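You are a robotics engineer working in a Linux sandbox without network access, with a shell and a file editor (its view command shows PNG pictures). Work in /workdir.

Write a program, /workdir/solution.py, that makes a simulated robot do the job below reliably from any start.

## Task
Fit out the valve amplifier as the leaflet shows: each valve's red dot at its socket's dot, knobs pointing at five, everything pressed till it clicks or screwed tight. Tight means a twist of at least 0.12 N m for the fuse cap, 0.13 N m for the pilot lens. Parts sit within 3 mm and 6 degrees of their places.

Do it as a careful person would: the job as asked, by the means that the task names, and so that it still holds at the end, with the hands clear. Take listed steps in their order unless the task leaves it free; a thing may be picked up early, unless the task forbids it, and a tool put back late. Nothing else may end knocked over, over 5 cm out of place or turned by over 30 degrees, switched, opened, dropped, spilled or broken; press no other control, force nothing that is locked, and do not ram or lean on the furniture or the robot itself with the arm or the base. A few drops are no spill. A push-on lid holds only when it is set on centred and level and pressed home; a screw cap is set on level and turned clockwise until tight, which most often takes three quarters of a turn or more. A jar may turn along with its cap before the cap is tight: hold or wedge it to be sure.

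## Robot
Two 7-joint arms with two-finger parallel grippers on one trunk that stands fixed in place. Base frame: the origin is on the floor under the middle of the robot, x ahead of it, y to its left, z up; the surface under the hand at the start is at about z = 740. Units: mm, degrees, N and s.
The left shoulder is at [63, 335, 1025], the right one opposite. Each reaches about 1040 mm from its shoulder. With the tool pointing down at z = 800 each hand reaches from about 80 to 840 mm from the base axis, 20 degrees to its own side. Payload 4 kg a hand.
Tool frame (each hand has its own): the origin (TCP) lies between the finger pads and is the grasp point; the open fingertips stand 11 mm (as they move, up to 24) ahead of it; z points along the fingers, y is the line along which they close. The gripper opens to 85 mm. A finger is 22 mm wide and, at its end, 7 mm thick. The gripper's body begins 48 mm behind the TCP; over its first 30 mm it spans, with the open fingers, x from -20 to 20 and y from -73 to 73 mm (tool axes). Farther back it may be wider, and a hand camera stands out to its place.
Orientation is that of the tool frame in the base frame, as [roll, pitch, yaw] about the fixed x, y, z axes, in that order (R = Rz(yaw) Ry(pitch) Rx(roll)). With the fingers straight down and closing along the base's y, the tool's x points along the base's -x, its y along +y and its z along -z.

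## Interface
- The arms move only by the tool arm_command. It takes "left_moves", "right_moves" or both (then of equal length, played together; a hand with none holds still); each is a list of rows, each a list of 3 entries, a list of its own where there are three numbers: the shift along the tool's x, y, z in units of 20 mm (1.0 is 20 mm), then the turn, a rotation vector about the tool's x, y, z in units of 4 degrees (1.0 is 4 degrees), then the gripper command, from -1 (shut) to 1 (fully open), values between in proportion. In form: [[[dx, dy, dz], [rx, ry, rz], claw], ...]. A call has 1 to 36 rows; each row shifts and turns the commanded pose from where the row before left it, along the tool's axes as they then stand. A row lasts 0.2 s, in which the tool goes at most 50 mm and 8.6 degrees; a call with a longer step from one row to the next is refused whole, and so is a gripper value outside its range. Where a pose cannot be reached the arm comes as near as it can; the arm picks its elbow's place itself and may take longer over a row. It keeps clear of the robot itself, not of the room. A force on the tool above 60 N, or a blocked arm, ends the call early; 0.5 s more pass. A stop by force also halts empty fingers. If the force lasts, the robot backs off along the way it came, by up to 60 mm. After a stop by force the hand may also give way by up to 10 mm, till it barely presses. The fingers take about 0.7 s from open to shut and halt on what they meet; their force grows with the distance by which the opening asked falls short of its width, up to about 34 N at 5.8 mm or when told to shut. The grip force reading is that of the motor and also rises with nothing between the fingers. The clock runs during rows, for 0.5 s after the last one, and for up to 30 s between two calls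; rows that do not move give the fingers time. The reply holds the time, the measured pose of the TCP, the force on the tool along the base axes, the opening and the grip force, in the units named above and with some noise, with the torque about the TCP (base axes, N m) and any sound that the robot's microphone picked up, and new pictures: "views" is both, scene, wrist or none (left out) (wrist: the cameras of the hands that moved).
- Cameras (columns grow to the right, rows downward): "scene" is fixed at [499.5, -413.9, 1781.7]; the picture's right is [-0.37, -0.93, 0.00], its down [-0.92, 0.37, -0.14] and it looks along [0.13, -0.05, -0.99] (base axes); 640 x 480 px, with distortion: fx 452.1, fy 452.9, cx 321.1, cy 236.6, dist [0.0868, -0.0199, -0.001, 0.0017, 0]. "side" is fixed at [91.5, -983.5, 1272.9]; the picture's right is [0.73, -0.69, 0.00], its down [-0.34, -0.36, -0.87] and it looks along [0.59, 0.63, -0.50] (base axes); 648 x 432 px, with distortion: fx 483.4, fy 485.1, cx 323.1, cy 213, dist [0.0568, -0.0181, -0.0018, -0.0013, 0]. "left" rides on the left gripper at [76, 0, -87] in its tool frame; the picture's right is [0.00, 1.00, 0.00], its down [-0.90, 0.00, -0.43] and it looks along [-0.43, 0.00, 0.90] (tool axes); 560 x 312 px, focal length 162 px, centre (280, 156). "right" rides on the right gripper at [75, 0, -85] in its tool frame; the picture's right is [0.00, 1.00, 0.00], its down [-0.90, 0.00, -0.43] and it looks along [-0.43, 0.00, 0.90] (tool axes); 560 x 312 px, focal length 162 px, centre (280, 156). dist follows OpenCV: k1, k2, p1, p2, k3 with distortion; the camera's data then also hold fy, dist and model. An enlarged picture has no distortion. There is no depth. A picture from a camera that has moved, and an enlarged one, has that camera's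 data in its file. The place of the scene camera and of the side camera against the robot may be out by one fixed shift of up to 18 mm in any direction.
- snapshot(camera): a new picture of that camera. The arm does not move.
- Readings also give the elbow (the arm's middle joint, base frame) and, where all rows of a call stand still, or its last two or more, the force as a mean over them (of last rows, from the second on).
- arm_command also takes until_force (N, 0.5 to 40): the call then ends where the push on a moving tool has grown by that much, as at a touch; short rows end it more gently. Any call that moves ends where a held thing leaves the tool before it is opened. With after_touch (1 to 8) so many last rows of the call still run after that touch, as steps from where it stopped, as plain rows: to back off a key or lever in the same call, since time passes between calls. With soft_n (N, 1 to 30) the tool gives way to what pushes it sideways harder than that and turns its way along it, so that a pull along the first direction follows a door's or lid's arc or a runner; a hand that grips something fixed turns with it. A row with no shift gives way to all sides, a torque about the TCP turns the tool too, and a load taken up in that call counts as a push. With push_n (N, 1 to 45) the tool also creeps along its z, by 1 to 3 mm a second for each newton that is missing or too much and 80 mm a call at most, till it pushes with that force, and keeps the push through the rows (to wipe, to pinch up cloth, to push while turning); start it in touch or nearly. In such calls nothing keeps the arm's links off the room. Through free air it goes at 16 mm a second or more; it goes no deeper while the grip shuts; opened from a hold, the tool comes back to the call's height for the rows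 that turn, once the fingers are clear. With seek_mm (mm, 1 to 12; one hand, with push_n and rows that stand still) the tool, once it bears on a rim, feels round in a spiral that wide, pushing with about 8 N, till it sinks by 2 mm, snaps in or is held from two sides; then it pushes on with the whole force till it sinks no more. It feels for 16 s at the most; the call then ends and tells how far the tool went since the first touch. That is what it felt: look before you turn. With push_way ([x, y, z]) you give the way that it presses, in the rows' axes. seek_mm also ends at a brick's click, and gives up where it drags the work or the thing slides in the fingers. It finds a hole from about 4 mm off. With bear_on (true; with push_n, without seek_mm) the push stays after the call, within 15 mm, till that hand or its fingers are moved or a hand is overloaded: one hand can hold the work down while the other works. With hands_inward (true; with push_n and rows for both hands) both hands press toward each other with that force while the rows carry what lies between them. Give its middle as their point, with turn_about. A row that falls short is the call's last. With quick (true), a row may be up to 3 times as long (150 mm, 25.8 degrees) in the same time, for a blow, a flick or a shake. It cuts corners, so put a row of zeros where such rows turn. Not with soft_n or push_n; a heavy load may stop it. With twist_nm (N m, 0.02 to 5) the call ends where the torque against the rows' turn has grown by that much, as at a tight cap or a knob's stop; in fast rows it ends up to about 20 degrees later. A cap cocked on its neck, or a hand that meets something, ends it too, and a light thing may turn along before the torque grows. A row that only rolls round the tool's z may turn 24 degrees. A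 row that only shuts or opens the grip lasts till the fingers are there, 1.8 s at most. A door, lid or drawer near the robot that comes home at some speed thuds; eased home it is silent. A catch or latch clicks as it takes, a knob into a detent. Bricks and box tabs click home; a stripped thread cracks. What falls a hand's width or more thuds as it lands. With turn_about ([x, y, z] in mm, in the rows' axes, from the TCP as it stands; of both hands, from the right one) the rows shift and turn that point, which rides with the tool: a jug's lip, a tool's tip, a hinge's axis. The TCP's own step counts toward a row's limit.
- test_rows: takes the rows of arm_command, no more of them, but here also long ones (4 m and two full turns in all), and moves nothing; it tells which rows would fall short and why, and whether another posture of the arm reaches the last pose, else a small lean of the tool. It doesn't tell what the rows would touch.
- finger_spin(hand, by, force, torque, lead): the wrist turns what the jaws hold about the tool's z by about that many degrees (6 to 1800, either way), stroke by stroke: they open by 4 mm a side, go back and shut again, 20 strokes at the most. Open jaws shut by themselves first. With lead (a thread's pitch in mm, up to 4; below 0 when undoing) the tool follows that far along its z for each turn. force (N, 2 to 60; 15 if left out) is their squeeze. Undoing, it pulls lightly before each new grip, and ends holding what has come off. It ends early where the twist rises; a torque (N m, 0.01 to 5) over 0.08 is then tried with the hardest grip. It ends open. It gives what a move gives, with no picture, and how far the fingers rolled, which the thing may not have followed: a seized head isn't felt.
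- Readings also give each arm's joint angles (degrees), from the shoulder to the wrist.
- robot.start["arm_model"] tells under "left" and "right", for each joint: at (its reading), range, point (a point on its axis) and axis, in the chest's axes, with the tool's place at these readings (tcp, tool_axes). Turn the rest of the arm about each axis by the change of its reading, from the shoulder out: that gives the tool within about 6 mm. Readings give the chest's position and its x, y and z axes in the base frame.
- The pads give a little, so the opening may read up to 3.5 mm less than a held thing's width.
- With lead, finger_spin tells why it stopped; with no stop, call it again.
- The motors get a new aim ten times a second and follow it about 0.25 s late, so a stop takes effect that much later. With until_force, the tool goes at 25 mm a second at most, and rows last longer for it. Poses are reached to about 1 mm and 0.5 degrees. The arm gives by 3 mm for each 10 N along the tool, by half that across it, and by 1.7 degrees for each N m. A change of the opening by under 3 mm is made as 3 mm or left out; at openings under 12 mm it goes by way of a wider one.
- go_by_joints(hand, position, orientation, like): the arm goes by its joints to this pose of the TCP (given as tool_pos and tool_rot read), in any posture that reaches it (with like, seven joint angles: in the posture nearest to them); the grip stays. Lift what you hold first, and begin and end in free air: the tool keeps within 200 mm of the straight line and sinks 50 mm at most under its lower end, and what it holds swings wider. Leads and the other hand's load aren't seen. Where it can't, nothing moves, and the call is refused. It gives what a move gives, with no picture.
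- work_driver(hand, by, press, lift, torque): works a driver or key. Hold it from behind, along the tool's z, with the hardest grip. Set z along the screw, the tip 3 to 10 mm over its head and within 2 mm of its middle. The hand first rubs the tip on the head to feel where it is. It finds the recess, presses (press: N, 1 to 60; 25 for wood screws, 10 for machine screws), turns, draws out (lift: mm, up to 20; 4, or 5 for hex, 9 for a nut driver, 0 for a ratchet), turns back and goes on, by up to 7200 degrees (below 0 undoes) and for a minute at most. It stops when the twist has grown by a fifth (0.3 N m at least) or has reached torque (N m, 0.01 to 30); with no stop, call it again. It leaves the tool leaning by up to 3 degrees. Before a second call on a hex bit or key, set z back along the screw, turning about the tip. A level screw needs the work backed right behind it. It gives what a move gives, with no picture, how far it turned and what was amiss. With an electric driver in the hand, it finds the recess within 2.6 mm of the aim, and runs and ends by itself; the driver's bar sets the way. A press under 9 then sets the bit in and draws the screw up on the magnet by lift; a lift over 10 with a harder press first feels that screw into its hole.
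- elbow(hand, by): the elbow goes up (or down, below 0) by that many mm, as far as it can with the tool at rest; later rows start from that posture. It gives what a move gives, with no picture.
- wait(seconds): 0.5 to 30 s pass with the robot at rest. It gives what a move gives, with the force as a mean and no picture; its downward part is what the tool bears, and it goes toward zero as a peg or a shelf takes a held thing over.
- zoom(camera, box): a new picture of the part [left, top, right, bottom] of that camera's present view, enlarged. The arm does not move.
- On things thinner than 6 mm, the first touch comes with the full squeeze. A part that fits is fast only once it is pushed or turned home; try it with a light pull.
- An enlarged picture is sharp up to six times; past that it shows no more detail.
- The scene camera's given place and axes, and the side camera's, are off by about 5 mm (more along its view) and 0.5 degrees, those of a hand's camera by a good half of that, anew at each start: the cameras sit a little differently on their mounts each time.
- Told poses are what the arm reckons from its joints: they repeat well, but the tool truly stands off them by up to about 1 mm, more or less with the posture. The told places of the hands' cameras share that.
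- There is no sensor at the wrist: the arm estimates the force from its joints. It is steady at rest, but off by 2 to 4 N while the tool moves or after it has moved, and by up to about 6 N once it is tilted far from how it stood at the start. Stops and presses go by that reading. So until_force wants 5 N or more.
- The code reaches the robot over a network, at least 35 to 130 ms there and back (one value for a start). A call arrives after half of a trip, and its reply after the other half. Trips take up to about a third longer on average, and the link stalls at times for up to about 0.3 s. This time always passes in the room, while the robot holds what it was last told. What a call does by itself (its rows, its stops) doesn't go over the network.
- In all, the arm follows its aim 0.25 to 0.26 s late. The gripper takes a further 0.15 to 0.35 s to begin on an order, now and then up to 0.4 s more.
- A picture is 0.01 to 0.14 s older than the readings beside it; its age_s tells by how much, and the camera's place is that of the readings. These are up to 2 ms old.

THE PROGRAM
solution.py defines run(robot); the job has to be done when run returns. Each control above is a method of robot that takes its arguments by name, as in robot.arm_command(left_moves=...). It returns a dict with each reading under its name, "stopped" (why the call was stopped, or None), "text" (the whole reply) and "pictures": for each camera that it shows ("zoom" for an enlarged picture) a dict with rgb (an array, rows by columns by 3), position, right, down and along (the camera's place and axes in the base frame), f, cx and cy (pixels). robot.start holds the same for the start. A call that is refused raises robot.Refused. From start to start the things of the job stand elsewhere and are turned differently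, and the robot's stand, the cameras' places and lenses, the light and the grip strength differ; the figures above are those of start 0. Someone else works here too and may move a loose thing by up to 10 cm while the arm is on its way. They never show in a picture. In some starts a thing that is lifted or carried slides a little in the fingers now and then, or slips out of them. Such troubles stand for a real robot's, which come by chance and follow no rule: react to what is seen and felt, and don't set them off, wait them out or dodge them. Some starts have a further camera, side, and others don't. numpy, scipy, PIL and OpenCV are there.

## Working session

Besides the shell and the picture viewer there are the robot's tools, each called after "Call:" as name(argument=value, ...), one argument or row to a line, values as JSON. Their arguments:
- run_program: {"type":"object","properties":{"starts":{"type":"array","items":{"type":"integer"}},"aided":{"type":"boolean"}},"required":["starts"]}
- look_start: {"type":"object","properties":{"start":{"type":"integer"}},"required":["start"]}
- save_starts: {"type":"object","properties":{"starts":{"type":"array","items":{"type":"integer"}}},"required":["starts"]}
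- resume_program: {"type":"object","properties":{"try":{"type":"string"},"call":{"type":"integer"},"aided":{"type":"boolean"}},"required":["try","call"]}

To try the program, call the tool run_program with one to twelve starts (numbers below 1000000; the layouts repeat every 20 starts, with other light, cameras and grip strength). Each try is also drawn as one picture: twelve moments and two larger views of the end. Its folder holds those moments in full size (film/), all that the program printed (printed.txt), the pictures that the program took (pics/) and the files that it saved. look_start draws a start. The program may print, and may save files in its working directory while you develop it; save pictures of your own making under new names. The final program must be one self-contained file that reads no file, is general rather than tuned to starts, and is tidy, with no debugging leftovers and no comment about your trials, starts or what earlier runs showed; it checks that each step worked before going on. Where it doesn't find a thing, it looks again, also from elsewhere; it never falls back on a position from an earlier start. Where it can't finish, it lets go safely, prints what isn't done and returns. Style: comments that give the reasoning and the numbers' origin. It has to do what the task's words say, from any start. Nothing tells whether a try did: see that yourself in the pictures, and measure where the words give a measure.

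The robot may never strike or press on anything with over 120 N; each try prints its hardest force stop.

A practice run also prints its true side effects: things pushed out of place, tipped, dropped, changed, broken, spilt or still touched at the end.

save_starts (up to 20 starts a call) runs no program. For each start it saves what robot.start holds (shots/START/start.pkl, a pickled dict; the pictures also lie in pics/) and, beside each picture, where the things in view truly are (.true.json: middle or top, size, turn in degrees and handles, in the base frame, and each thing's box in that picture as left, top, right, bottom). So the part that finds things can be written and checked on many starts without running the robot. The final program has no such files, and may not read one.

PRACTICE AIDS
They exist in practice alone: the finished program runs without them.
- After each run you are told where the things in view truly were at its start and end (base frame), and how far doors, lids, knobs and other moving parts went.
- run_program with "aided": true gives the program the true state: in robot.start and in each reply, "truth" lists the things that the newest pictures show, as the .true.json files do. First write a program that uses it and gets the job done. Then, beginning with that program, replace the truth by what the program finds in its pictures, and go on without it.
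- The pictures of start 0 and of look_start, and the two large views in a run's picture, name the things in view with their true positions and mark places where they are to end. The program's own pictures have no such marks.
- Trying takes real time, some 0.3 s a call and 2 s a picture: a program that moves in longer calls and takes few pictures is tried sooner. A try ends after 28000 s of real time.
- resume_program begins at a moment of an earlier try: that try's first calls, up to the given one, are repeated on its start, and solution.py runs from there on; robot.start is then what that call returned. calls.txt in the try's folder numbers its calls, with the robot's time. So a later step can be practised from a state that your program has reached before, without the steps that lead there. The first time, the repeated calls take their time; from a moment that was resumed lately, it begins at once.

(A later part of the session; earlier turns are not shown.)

View /workdir/runs/067_start296/film.png

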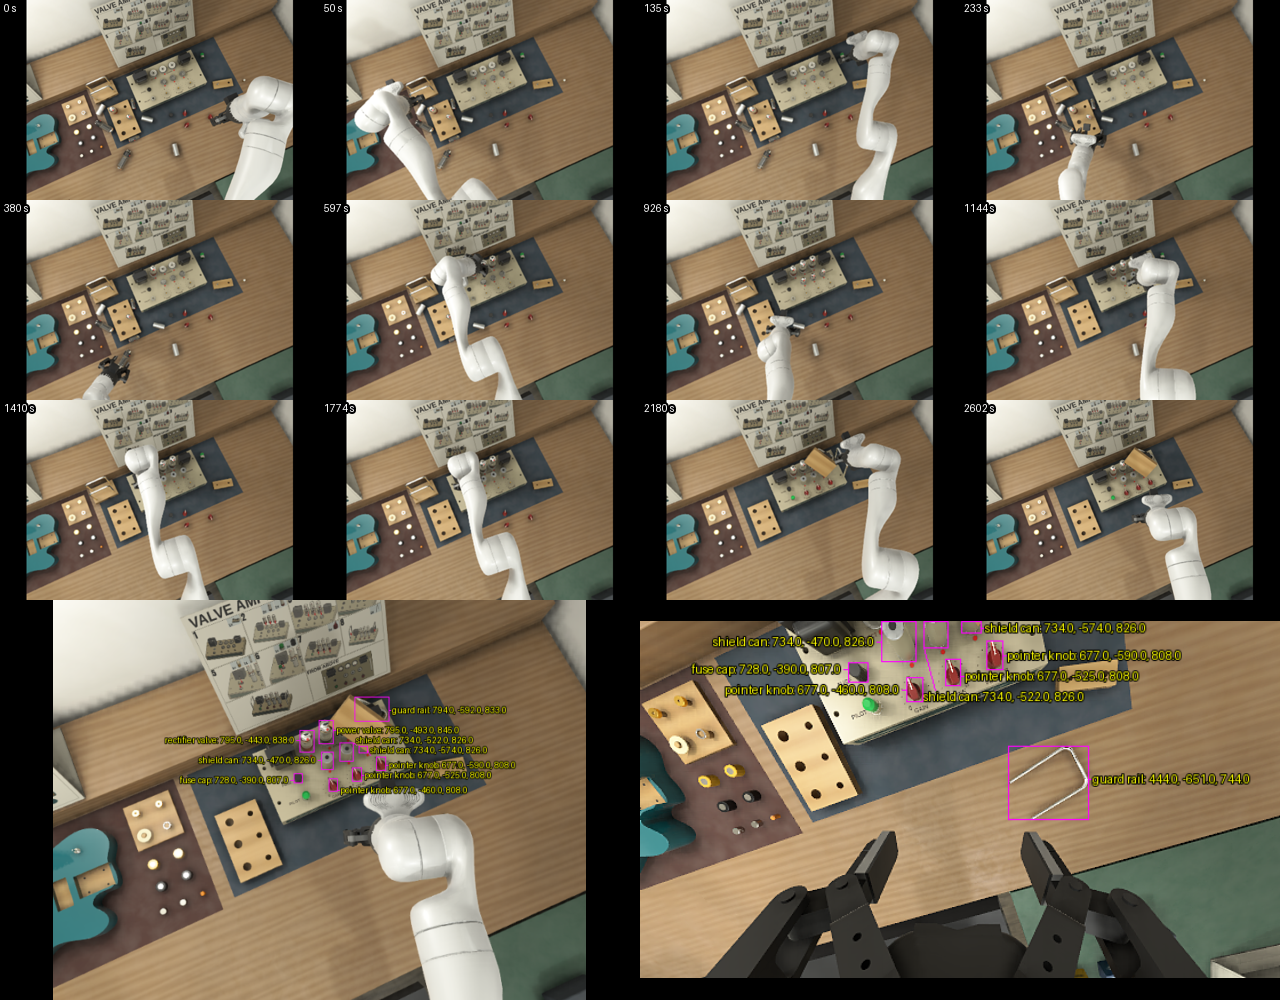

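View /workdir/runs/067_start295/film.png

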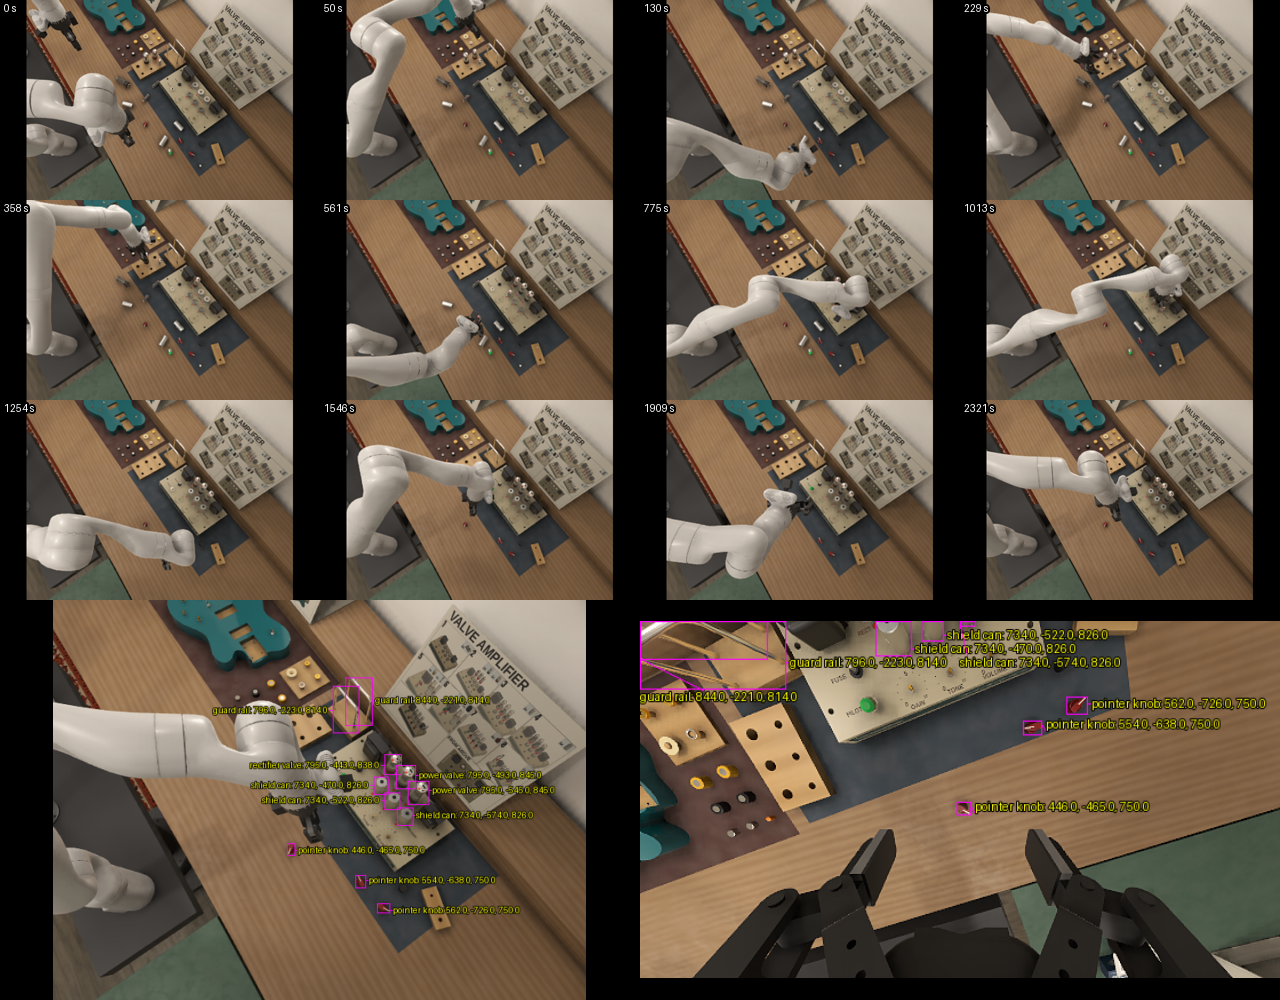

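```bash
cd /workdir; for r in runs/06[0257]_*; do grep '> install guard' $r/log.txt | sed "s/  */ /g; s/\[ /[/g" | awk -v r=$r '{match($0,/rail \[[^]]*\] yaw[-0-9.]*/); a=substr($0,RSTART+5,RLENGTH-5); match($0,/A\[[^]]*\]/); printf "%s %s | ", a, substr($0,RSTART,RLENGTH)}'; echo $r; done; sed -n 244,248p runs/067_start295/log.txt | cut -c1-200; awk '$1>=548 && $1<=558' runs/067_start295/elbow.txt; echo; grep -h -A3 '> install pilot lens' runs/06[07]*/log.txt | grep -c xxx; for r in runs/06[07]_*; do grep -A6 '> install pilot lens' $r/log.txt | grep "until_force': 6" | cut -c40-100; done
```

```text
[792. -223.4 814.6] yaw89.6 A[0. 18. -6.] | [847.8 -221.8 814.6] yaw89.5 A[0. 10. -18.] | runs/060_start253
[796.2 -178.3 814.1] yaw92.2 A[0. 18. -8.] | [856.7 -173.7 814.1] yaw92.1 A[0. 10. -20.] | runs/060_start256
[798.4 -203.5 813.7] yaw103.3 A[-180. 18. 10.] | [848. -191.6 813.7] yaw103.0 A[-180. 10. 20.] | runs/060_start257
[790.7 -211.1 814.5] yaw90.5 A[0. 26. -6.] | [844.7 -210.4 814.5] yaw90.3 A[0. 18. -16.] | runs/060_start258
[791.2 -179.9 814.2] yaw92.4 A[0. 18. -8.] | [856.9 -175.4 814.2] yaw92.3 A[0. 10. -20.] | runs/060_start259
[803.6 -180.1 813.6] yaw89.6 A[0. 26. -8.] | [859.6 -179.8 813.6] yaw89.5 A[0. 10. -20.] | runs/060_start260
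[772.8 -176.4 813.9] yaw73.7 A[0. 18. 0.] | [818.7 -190. 813.9] yaw73.8 A[0. 26. -4.] | runs/060_start261
[714.1 -211.6 813.9] yaw95.2 A[0. 18. 0.] | [761.3 -207. 813.9] yaw95.4 A[0. 10. -4.] | runs/060_start262
[793. -207.8 814.9] yaw100.7 A[-180. 18. 10.] | [849.8 -197. 814.9] yaw100.8 A[-180. 10. 20.] | runs/060_start263
[804.8 -217.2 814.1] yaw-92.4 A[-180. 18. -8.] | [858.5 -218.4 814.1] yaw-92.2 A[-180. 10. -20.] | runs/060_start264
[787.2 -195.5 814.1] yaw91.4 A[0. 18. -6.] | [843. -194.7 814.1] yaw91.2 A[0. 18. -16.] | runs/060_start265
[804.6 -199.3 814.2] yaw92.1 A[0. 18. -10.] | [865.2 -198.4 814.2] yaw91.4 A[0. 18. -20.] | runs/060_start266
[787.5 -179.2 813.9] yaw-83.6 A[-180. 18. -8.] | [850.2 -170.8 813.9] yaw-83.6 A[-180. 18. -20.] | runs/062_start267
[779.3 -193.3 814.3] yaw82.7 A[0. 26. 0.] | [827.3 -198.5 814.3] yaw82.7 A[0. 26. -10.] | runs/062_start268
[788.6 -200.3 814.5] yaw93.3 A[0. 18. -8.] | [857.7 -195.6 814.5] yaw93.4 A[0. 10. -20.] | runs/062_start269
[783.3 -196.6 814.3] yaw84.1 A[0. 26. -2.] | [831.9 -200.7 814.3] yaw84.0 A[0. 18. -12.] | runs/062_start270
[780.9 -175.9 814.6] yaw-102.5 A[-180. 26. 0.] | [827.9 -186.3 814.6] yaw-102.5 A[-180. 26. -8.] | runs/062_start271
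[754.5 -218.7 813.9] yaw-67.7 A[0. 18. 0.] | [799.4 -200.7 813.9] yaw-67.7 A[0. 26. 6.] | runs/062_start272
[792. -221.7 814.1] yaw89.6 A[0. 18. -6.] | [858.8 -223.1 814.1] yaw89.6 A[0. 10. -20.] | runs/062_start273
[792.1 -167.5 813.5] yaw-96.4 A[-180. 26. -4.] | [842. -173.2 813.5] yaw-96.3 A[-180. 18. -14.] | runs/062_start274
[794.6 -222.4 814.5] yaw92.0 A[0. 18. -8.] | [864.2 -218.2 814.5] yaw89.5 A[0. 10. -20.] | runs/065_start275
runs/065_start276
[797.5 -201.8 814.2] yaw-76.4 A[0. 18. 10.] | [846.1 -189.5 814.2] yaw-77.0 A[0. 10. 18.] | runs/065_start277
[791. -210.5 813.8] yaw-90.0 A[-180. 18. -6.] | [847.8 -210.1 813.8] yaw-90.0 A[-180. 10. -18.] | runs/065_start278
[790.9 -180.8 814.3] yaw92.3 A[0. 18. -8.] | runs/065_start279
runs/065_start280
[773.5 -174.4 814. ] yaw-106.4 A[-180. 18. 0.] | [819.6 -189.2 814. ] yaw-106.3 A[-180. 26. -4.] | runs/065_start281
[712.7 -209.9 814.7] yaw-84.8 A[-180. 18. 0.] | [760.5 -205.4 814.7] yaw-84.6 A[-180. 10. -4.] | runs/065_start282
[793.7 -207.8 813.6] yaw100.7 A[-180. 18. 10.] | [846.6 -196.8 813.6] yaw100.2 A[-180. 10. 20.] | runs/065_start283
[816.7 -203.6 814.6] yaw-94.6 A[-180. 18. -10.] | [856.5 -206.3 814.6] yaw-94.4 A[-180. 10. -18.] | runs/065_start284
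[788.6 -194.5 813.7] yaw-88.3 A[-180. 26. -6.] | [842.6 -193.8 813.7] yaw-88.6 A[-180. 18. -16.] | runs/067_start285
[803.8 -199.9 814.7] yaw-87.8 A[-180. 18. -10.] | [859.7 -196.7 814.7] yaw-88.4 A[-180. 10. -20.] | runs/067_start286
[786.8 -178.2 813.8] yaw-83.3 A[-180. 18. -8.] | [846.5 -170.3 813.8] yaw-83.2 A[-180. 10. -20.] | runs/067_start287
[778.2 -193.6 813.5] yaw82.7 A[0. 26. 0.] | [826.2 -198.7 813.5] yaw82.6 A[0. 26. -10.] | runs/067_start288
[788. -199.9 813.5] yaw93.3 A[0. 18. -8.] | [848.4 -196.7 813.5] yaw92.9 A[0. 10. -18.] | runs/067_start289
[783.2 -197. 813.1] yaw84.2 A[0. 26. -2.] | [832.6 -199.9 813.1] yaw84.2 A[0. 18. -12.] | runs/067_start290
[782. -176.5 814.1] yaw77.4 A[0. 26. 0.] | [829.1 -186.3 814.1] yaw77.5 A[0. 26. -8.] | runs/067_start291
[755.4 -218.9 814. ] yaw112.1 A[-180. 18. 0.] | [800. -201.1 814. ] yaw112.3 A[-180. 26. 6.] | runs/067_start292
[791.2 -221.4 814. ] yaw89.8 A[0. 18. -6.] | [845.7 -221.7 814. ] yaw89.9 A[0. 10. -18.] | runs/067_start293
[792. -166.5 814.1] yaw-96.6 A[-180. 26. -4.] | [842.9 -173. 814.1] yaw-96.2 A[-180. 26. -14.] | runs/067_start294
runs/067_start295
[797.1 -176.1 813. ] yaw92.2 A[0. 26. -8.] | runs/067_start296
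1257 552       arm_co {'until_force': 8} [ 676.9 -389.6  859.3] F [-0.3 -0.6 -0.8] w 18.9 []
1259 553       arm_co {'until_force': 6.0} [ 677.6 -389.9  839.1] F [ 0.5 -1.2  1.3] w 18.9 ['stopped in row 13 (right hand): the force on the tool changed by as much as was asked; the commanded pose 
1261 556 > inspect pilot lens [ 677.4 -390.2  811.3] yaw0.1 s0.00
1262 558 ! install the pilot lens is not in its place
1262 558 > recover the pilot lens is not in its place
549 arm_command 446.5 -568.5 775.9 -30.1 0.1 0.1 278.0 -499.1 1341.9 -36.7 41.2 -7.2 104.3 8.1 34.9 -5.5
550 arm_command 446.5 -568.6 776.1 -30.1 0.1 0.1 278.0 -499.1 1341.9 -36.7 41.1 -7.2 104.3 8.1 34.9 -5.5
551 arm_command 677.3 -389.1 883.1 0.4 -0.1 -0.1 378.9 -399.9 1289.9 -11.4 51.1 -13.7 58.4 11.3 71.8 -0.6
552 arm_command 676.9 -389.6 859.3 0.4 -0.1 -0.1 385.0 -401.1 1282.9 -11.4 52.4 -13.3 60.3 11.5 68.6 -0.8
553 arm_command 677.6 -389.9 839.1 0.4 -0.1 -0.1 391.0 -402.2 1275.1 -11.3 53.7 -13.0 61.4 11.6 66.2 -0.9
554 arm_command 677.6 -389.9 839.1 0.4 -0.1 -0.1 391.0 -402.2 1275.1 -11.3 53.7 -13.0 61.4 11.6 66.2 -0.9
555 arm_command 677.6 -389.9 839.1 0.4 -0.1 -0.1 391.0 -402.2 1275.1 -11.3 53.7 -13.0 61.4 11.6 66.2 -0.9
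556 arm_command 676.7 -389.9 856.5 0.4 -0.1 -0.1 385.1 -401.0 1282.1 -11.3 52.5 -13.1 60.5 11.3 68.2 -0.7
557 arm_command 625.4 -390.2 912.3 -0.0 15.2 -0.1 278.1 -402.1 1378.0 -16.9 33.2 -15.2 90.3 10.3 42.5 -1.6

0
.0} [ 678.9 -389.8  834.3] F [0.1 1.7 5.5] w 18.9 []
.0} [ 677.7 -390.   833.9] F [ 0.9 -0.1  0.4] w 18.2 ['stoppe
.0} [ 678.2 -390.   833.8] F [-1.  -1.5  3.5] w 18.3 ['stoppe
.0} [ 677.  -390.1  834.2] F [ 0.1 -0.7  1.1] w 18.7 ['stoppe
.0} [ 678.6 -389.4  838.2] F [ 0.6  0.1 -1.1] w 18.5 ['stoppe
.0} [ 676.5 -390.1  833.4] F [ 2.5 -0.4  4.1] w 18.9 ['stoppe
.0} [ 677.3 -390.5  833.6] F [ 1.  -1.   0.8] w 18.9 ['stoppe
.0} [ 678.  -391.1  837.9] F [ 2.7 -1.1  3.3] w 18.9 ['stoppe
.0} [ 676.9 -390.1  834.6] F [-0.4 -1.1  1.8] w 18.3 ['stoppe
.0} [ 677.4 -388.7  838.9] F [-2.1 -2.1 -2.7] w 18.7 ['stoppe
.0} [ 679.3 -390.7  838.8] F [-0.5 -0.5  1.1] w 18.9 ['stoppe
.0} [ 678.1 -389.5  839.1] F [-0.8  0.5  1.2] w 18.9 ['stoppe
.0} [ 678.7 -389.7  833.2] F [-0.5 -1.8  3. ] w 18.4 ['stoppe
.0} [ 678.3 -389.9  834. ] F [ 0.4  0.3 -1.1] w 18.9 ['stoppe
.0} [ 677.3 -388.9  838. ] F [-0.9 -0.6  0.4] w 18.5 ['stoppe
.0} [ 678.3 -390.3  838.4] F [-1.1  0.7  1. ] w 18.5 ['stoppe
.0} [ 679.1 -390.1  838.9] F [ 2.1 -0.9  2. ] w 18.8 ['stoppe
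.0} [ 678.5 -389.8  833.9] F [-0.2  0.8  1. ] w 18.9 ['stoppe
.0} [ 679.1 -390.3  833.9] F [0.7 1.6 2.6] w 18.8 ['stopped i
.0} [ 678.2 -390.   834.1] F [ 0.8  0.7 -0.2] w 18.9 ['stoppe
.0} [ 678.3 -389.6  839.1] F [-0.4  0.1 -0.1] w 18.8 ['stoppe
.0} [ 677.6 -388.7  838.2] F [-1.1  1.1  0.6] w 18.5 ['stoppe
.0} [ 677.6 -389.9  839.1] F [ 0.5 -1.2  1.3] w 18.9 ['stoppe
.0} [ 678.3 -390.   838.5] F [ 1.5 -0.2  2.1] w 18.4 ['stoppe
```

```bash
cd /workdir && wc -l src/*.py && cat src/80_fitting.py src/90_run.py
```

```text
    16 src/00_head.py
    65 src/10_base.py
   163 src/20_shapes.py
    60 src/25_parts.py
   209 src/30_pictures.py
   319 src/40_bench.py
    52 src/45_relief.py
   176 src/50_arm.py
   176 src/55_holds.py
   355 src/60_looking.py
   232 src/70_moving.py
   291 src/80_fitting.py
    19 src/90_run.py
  2133 total
# ---------------------------------------------------------------- the job

# The leaflet's steps 2 to 8. The middle valves come last: the fingers need least room there.
STEPS = [(RECTIFIER, OCTAL_SOCKETS[0]), (POWER, OCTAL_SOCKETS[2]), (POWER, OCTAL_SOCKETS[1]),
         *[(PREAMP, p) for p in NOVAL_SOCKETS], *[(CAN, p) for p in NOVAL_SOCKETS],
         (BULB, PILOT_HOLDER), (FUSE, FUSE_HOLDER), (LENS, PILOT_HOLDER), (CAP, FUSE_HOLDER),
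         *[(KNOB, p) for p in SHAFTS], *[(RAIL, p) for p in RAIL_PLACES]]
PATIENCE = 6000  # s; the job takes about a third of that


class Fitter(Mover):
    def home_of(self, shape, place):
        """The sockets' dots are toward the front; a knob's five is toward the rear."""
        chassis = self.bench.chassis
        return upright(shape, chassis.at(vec(*place, HANDLING[shape].home)), chassis.yaw + 180 * bool(shape.dot))

    def plan(self, home):
        """The next move toward fitting a part: a function and its arguments."""
        strays = [part for part in self.bench.parts(*KIT) if covers(self.bench.chassis, part.middle[None])[0]]
        if strays:
            cost, hold = self.easiest_hold(strays[0], self.relief(strays[0]))
            return self.make_room(strays[:1], (cost, self.restage, strays[0], hold))
        if home.shape is RAIL:
            return self.plan_rail(home)
        shape, holds, moves = home.shape, top_holds(home.shape), []
        seat_costs = holds.rate(home, self.arm, self.relief())[0]
        if HANDLING[shape].ending == "tight":
            seat_costs[holds.axes[..., 2, 2] > -0.999] = np.inf
        if shape.turned and not shape.dot:
            seat_costs = seat_costs.min(0)
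        for part in self.bench.parts(shape):
            if part.standing:
                costs, openings = holds.rate(part, self.arm, self.relief(part))
                cost, hold = holds.best(costs + seat_costs, openings)
                moves.append((cost, self.install, part, hold, home))
            cost, hold = self.easiest_hold(part, self.relief(part))
            moves.append((cost + 12, self.restage, part, hold))
        cost, *move = min(moves, key=lambda m: m[0])
        return move if cost < 30 else self.make_room(self.bench.parts(shape), (cost - 12, *move))

    def plan_rail(self, home):
        """The stand slides a little when a rail is drawn, so the rails are looked at afresh."""
        holds, moves = rail_holds(), []
        either_way = [home.moved(0, turn(UP, a)) for a in (0, 180)]
        seat_costs = np.minimum(*[holds.rate(rail, self.arm, self.relief())[0][:, :1] for rail in either_way])
        for old in self.bench.parts(RAIL):
            rail = self.verify(old)
            if not rail:
                raise Trouble("a guard rail is no longer where it was", old)
            costs, openings = holds.rate(rail, self.arm, self.relief(rail))
            moves.append((*holds.best(costs + seat_costs, openings), rail))
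        cost, hold, rail = min(moves, key=lambda m: m[0], default=(np.inf, None, None))
        if not np.isfinite(cost):
            raise Trouble("the fingers can't get at a guard rail")
        return self.install, rail, hold, home

    def draw_rail(self):
        """Out of the stand's 16 mm holes, the bar settles between the pads: the legs swing in line
        with the fingers, but for the last 0.8 degrees."""
        self.arm.go(self.arm.aim[0] + 30 * UP, step=5)
        foot = self.carried().foot
        roll = angles_of(self.hold.axes)[2]
        swing = turn(self.hold.axes.T @ level(angles_of(self.hold.axes)[0]), roll - np.clip(roll, -0.8, 0.8))
        bar = self.held.at(UP * 136)
        self.held = Thing(RAIL, bar + swing @ (self.held.foot - bar), swing @ self.held.axes)
        # The swing has taken the legs toward the ledge behind.
        self.arm.go(self.arm.aim[0] + 1.3 * (foot - self.carried().foot) * [1, 1, 0], step=10)

    def prospect(self, part, before, after):
        """What it would cost to take the part, once a thing has been shifted. If there is no hold yet, the
        less of the bench round it is taken up by holders and chassis, or by the rails' side, the better."""
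        bench = self.bench
        if before is part:
            # It may not line up as planned, and may get back to a place that has proved bad.
            unturned = Thing(part.shape, part.foot + after.middle - part.middle, part.axes)
            poses, things = [after, unturned], bench.things(part)
            if any(distance(after, dead_end) < 12 for dead_end in self.dead_ends):
                return 70
        else:
            poses, things = [part], [after, *bench.things(part, before)]
        relief = Relief(bench.level, things, bench.clutter)
        around = poses[0].middle + np.insert(grid(*[np.arange(-60, 61, 10)] * 2), 2, 0, 1)
        taken = np.any([covers(t, around) for t in things if t.shape not in KIT], 0)
        taken |= bench.chassis.local(around)[:, 0] > 0
        return min(max(self.easiest_hold(pose, relief)[0] for pose in poses), 40 + 30 * taken.mean())

    def make_room(self, parts, fallback):
        """Shifts one of the parts, if none has a good hold; or else a holder beside it, or takes a
        neighbour out of its way."""
        moves = [fallback]
        for part in parts if fallback[0] > 18 else []:
            for stroke in sorted(self.strokes(part), key=lambda s: s.cost):
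                moves.append((stroke.cost + self.prospect(part, part, stroke.after), self.nudge, part, stroke))
                if moves[-1][0] < 16:
                    break
            self.dead_ends.append(part)
        if min(m[0] for m in moves) > 25:
            for part, holder in itertools.product(parts, self.bench.parts(*HOLDERS)):
                for stroke in self.strokes(holder) if covers(holder, part.middle[None], 45)[0] else []:
                    if not covers(stroke.after, part.middle[None], 30)[0]:
                        cost = stroke.cost + self.prospect(part, holder, stroke.after)
                        moves.append((cost, self.nudge, holder, stroke))
            for part, other in itertools.product(parts, self.bench.parts(*KIT)):
                near = np.linalg.norm((other.middle - part.middle)[:2]) < 110
                if near and other is not part and other.shape not in (RAIL, FUSE):
                    cost, hold = self.easiest_hold(other, self.relief(other))
                    cost += min(self.easiest_hold(part, self.relief(part, other))[0], 60)
                    moves.append((cost, self.restage, other, hold))
        cost, *move = min(moves, key=lambda m: m[0])
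        if not np.isfinite(cost):
            raise Trouble(f"the fingers can't get at the {parts[0].shape.name}")
        return move

    def install(self, part, hold, home):
        arm, how = self.arm, HANDLING[part.shape]
        self.grasp(part, hold)
        if part.shape is RAIL:
            self.draw_rail()
        same_every = 180 if part.shape is RAIL else 15 if part.shape.turned and not part.shape.dot else 360
        attitudes = np.array([turn(UP, a) @ home.axes for a in range(0, 360, same_every)])
        positions, axes = tool_for(self.held, home.foot, attitudes)
        costs, openings = rate_poses(positions, axes, hold.width, arm, self.relief())
        i = costs.argmin()
        self.travel(positions[i] + UP * (how.entry + SLIDE), axes[i])
        self.insert(positions[i], axes[i], how)
        self.bench.fitted.append(home)
        self.let_go(openings[i] or hold.opening)
        self.set_right(home)
        if how.ending == "tight":
            self.screw(home, axes[i])
        return True

    def insert(self, position, axes, how):
        """Takes the held part from above its place to its home. The holes leave about 0.6 mm of play,
        so a part often lands on the rim. It feels for its hole lightly: a firm push there would tilt it."""
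        arm, name = self.arm, self.held.shape.name
        arm.clicked = False
        if arm.follow([(position + UP * (how.entry + 4), axes)], 5, until_force=8):
            arm.feel(position - 3 * UP)
        elif self.held.shape not in (RAIL, FUSE):  # those two would not stand on the bench to be taken afresh
            raise Trouble(f"the {name} touches too early, so it has slid in the fingers")
        if how.ending == "tight":
            return  # it rests on its thread
        if self.held.shape is RAIL:
            self.probe(position, axes)
        for reach in (2, 4):
            if arm.position[2] > position[2] + how.loose + 2 and not arm.clicked:
                arm.press(8, seek_mm=reach)
                self.ease_off(position, axes)
        if arm.position[2] > position[2] + how.loose + 5.5:
            raise Trouble(f"the {name} does not find its hole")
        for options in ({"soft_n": 2}, {"seek_mm": 2}, {}):
            if not arm.clicked:
                arm.press(how.push, **options)
                self.ease_off(position, axes)
            if arm.clicked or how.ending == "depth":
                return
        raise Trouble(f"the {name} does not click home")

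    def probe(self, position, axes):
        """Finds a rail's holes. Dragged, its long legs would stick and swing, so it is lifted and set
        down again and again, each time at the likeliest spot not yet tried. One degree of swing
        about the bar is 2.4 mm at the tips, so the doubt is mostly across the rail."""
        arm, rim = self.arm, self.arm.position[2]
        spots = np.insert(grid(np.arange(-5, 5.1, 0.4), np.arange(-10, 10.1, 0.4)), 2, 0, 1)
        chance = (1 + np.sum((spots / [1, 2, 1]) ** 2, 1)) ** -1.5
        spots = position + spots @ self.bench.chassis.axes.T
        for _ in range(90):
            if arm.position[2] < max(rim - 5, position[2] + 15):  # on the plate it is 19.5 mm short of home
                return arm.feel(position - 3 * UP)
            chance *= 1 - 0.9 * np.exp(-np.sum((spots - arm.position)[:, :2] ** 2, 1) ** 2)
            spot = vec(*spots[chance.argmax(), :2], rim)
            arm.follow([(vec(*arm.position[:2], rim + 4), axes), (spot + 4 * UP, axes)], 5)
            arm.feel(spot - 8 * UP)
        raise Trouble("the guard rail does not find its holes")

    def ease_off(self, position, axes):
        """Takes the push off (the arm gives 3 mm for 10 N), and the sideways drift that came with it."""
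        arm = self.arm
        arm.go(vec(*position[:2], arm.position[2] + 0.3 * max(arm.force[2] - 4, 0)), axes, 3)

    def screw(self, home, axes):
        """Turns the part that rests on its thread to 0.2 N m, half as much again as the task asks. The
        fingertips stay 6 mm higher than they set it down: the knuckles have to pass over the transformer."""
        arm, how = self.arm, HANDLING[home.shape]
        position = home.top + UP * (fingertip(how.width) - how.depths[0] + 6)
        for _ in range(3):
            arm.grip(how.width + 9)
            self.travel(position + 20 * UP, axes)
            if arm.follow([(position, axes)], 5, until_force=8):
                arm.read(self.robot.finger_spin(hand="right", by=1260, force=15, torque=0.2, lead=1))
                arm.aim = arm.position, arm.axes
            tight = "rose to the torque" in arm.stopped and np.linalg.norm((arm.position - position)[:2]) < 3
            self.rise()
            self.set_right(home)
            if tight:
                return
        self.bench.fitted.remove(home)
        raise Trouble(f"the {home.shape.name} did not come tight", knocked(home.moved(0)))

    def inspect(self, home):
        """The fitted part as a close picture shows it, or None. Its foot can only be in its place, so a
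        shift of its top is a lean."""
        self.arm.opening = 85
        shape, chassis = home.shape, self.bench.chassis
        if shape.dot:
            socket_dot = min(chassis.at(SOCKET_DOTS), key=lambda dot: np.linalg.norm(dot - home.at(vec(25, 0, 0))))
            found = seated(home, socket_dot, self.close_look(home, home.yaw + vec(0, 15, -15)))
            if found:
                return found
        views = [self.close_look(home)]
        others = [chassis] + [t for t in self.bench.fitted if not covers(home, t.foot[None])[0]]
        sways = vec(0, 8, -8) if shape is RAIL else vec(0)  # loose in its holes, a rail's bar can lean so far
        found = max((fit(home.moved(sway * home.axes[:, 1]), views, others) for sway in sways), key=lambda t: t.score)
        if found.score < LEAST_SCORE - 0.15 or np.linalg.norm(found.foot - home.foot) > 8 + sways.max():
            return None
        if shape.dot:
            return with_dot(found, views, others)
        lean = (found.foot - home.foot) / shape.length * (shape.length > 50)
        leaning = Rotation.from_rotvec(np.cross(UP, lean)).as_matrix()
        return Thing(shape, found.foot - lean * shape.length, leaning @ found.axes)

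    def set_right(self, home):
        """Turns and straightens a fitted part till it is within half of what the task allows: 3 degrees,
        and 1.5 mm at its middle."""
        for _ in range(6):
            found = self.inspect(home)
            if not found:
                self.bench.fitted.remove(home)
                raise Trouble(f"the {home.shape.name} is not in its place", knocked(home.moved(0)))
            turned = np.degrees(Rotation.from_matrix(found.axes @ home.axes.T).magnitude())
            if home.shape in (BULB, FUSE, LENS, CAP) or turned < 3 and np.linalg.norm(found.top - home.top) < 3:
                return
            holds = top_holds(home.shape)
            costs, openings = holds.rate(found, self.arm, self.relief(home))
            cost, hold = holds.best(costs + holds.rate(home, self.arm, self.relief(home))[0], openings)
            if not np.isfinite(cost):
                return
            self.grasp(found, hold)
            self.arm.go(*tool_for(self.held, home.foot, home.axes), 1)
            self.let_go(hold.opening)

    def fit_part(self, home):
        """Makes move after move till the part is home. A hitch is put right before the next move; two
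        whole searches that find no such part end the attempt."""
        trouble, searches = None, 0
        for _ in range(16):
            if self.arm.clock > PATIENCE:
                break
            try:
                if trouble:
                    self.recover(trouble)
                trouble = None
                while not self.bench.parts(home.shape) and searches < 2:
                    if searches:  # a wrong find may have claimed its place, so the stock is taken anew
                        self.bench.loose = [t for t in self.bench.loose if t.upset or t.shape in HOLDERS]
                    searches += 1
                    self.look_again([], [home.shape])
                if not self.bench.parts(home.shape):
                    break
                move, *arguments = self.plan(home)
                if move(*arguments):
                    return
            except Trouble as new_trouble:
                trouble = new_trouble
        undone = "fitted" if self.bench.parts(home.shape) else "found"
        raise trouble or Trouble(f"no {home.shape.name} could be {undone}")

    def recover(self, trouble):
        """Puts down what is still held; if that doesn't settle where everything is, looks again."""
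        arm, lost = self.arm, list(trouble.lost)
        try:
            if self.held and grips(arm.width, self.hold):
                return self.put_down()
        except Trouble as next_trouble:
            lost += next_trouble.lost
        if self.held:
            lost.append(knocked(self.carried()))
            self.let_go(arm.width + 7)
        self.rise()
        # With nothing lost, the plan has failed for what is known of the parts in the way: it is measured anew.
        self.look_again(lost or [t for t in self.bench.parts(*KIT) if t.upset])

    def retire(self):
        """Puts down what is still held and lifts the hand clear."""
        try:
            if self.held:
                self.recover(Trouble("a part is still in the hand"))
            self.travel(self.arm.nimble + 50 * UP, attitude(-20, 10))
        except Trouble as trouble:
            print(f"The hand stays where it is: {trouble}.")
def park_left_arm(robot):
    """The left hand starts over the bench; it goes up and out to its own side."""
    start = robot.start
    axes = Rotation.from_euler("xyz", start["left_tool_rot"], degrees=True).as_matrix()
    step = axes.T @ (vec(380, 480, 1080) - start["left_tool_pos"]) / 16
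    robot.arm_command(left_moves=[[(step / 20).tolist(), [0, 0, 0], 1]] * 16, views="none")


def run(robot):
    fitter, left = Fitter(robot), list(STEPS)
    try:
        park_left_arm(robot)
        fitter.survey()
        while left:
            fitter.fit_part(fitter.home_of(*left[0]))
            left.pop(0)
    except (Trouble, robot.Refused) as trouble:
        print(f"Stopped: {trouble}. Not fitted: {', '.join(shape.name for shape, _ in left)}.")
    fitter.retire()
```

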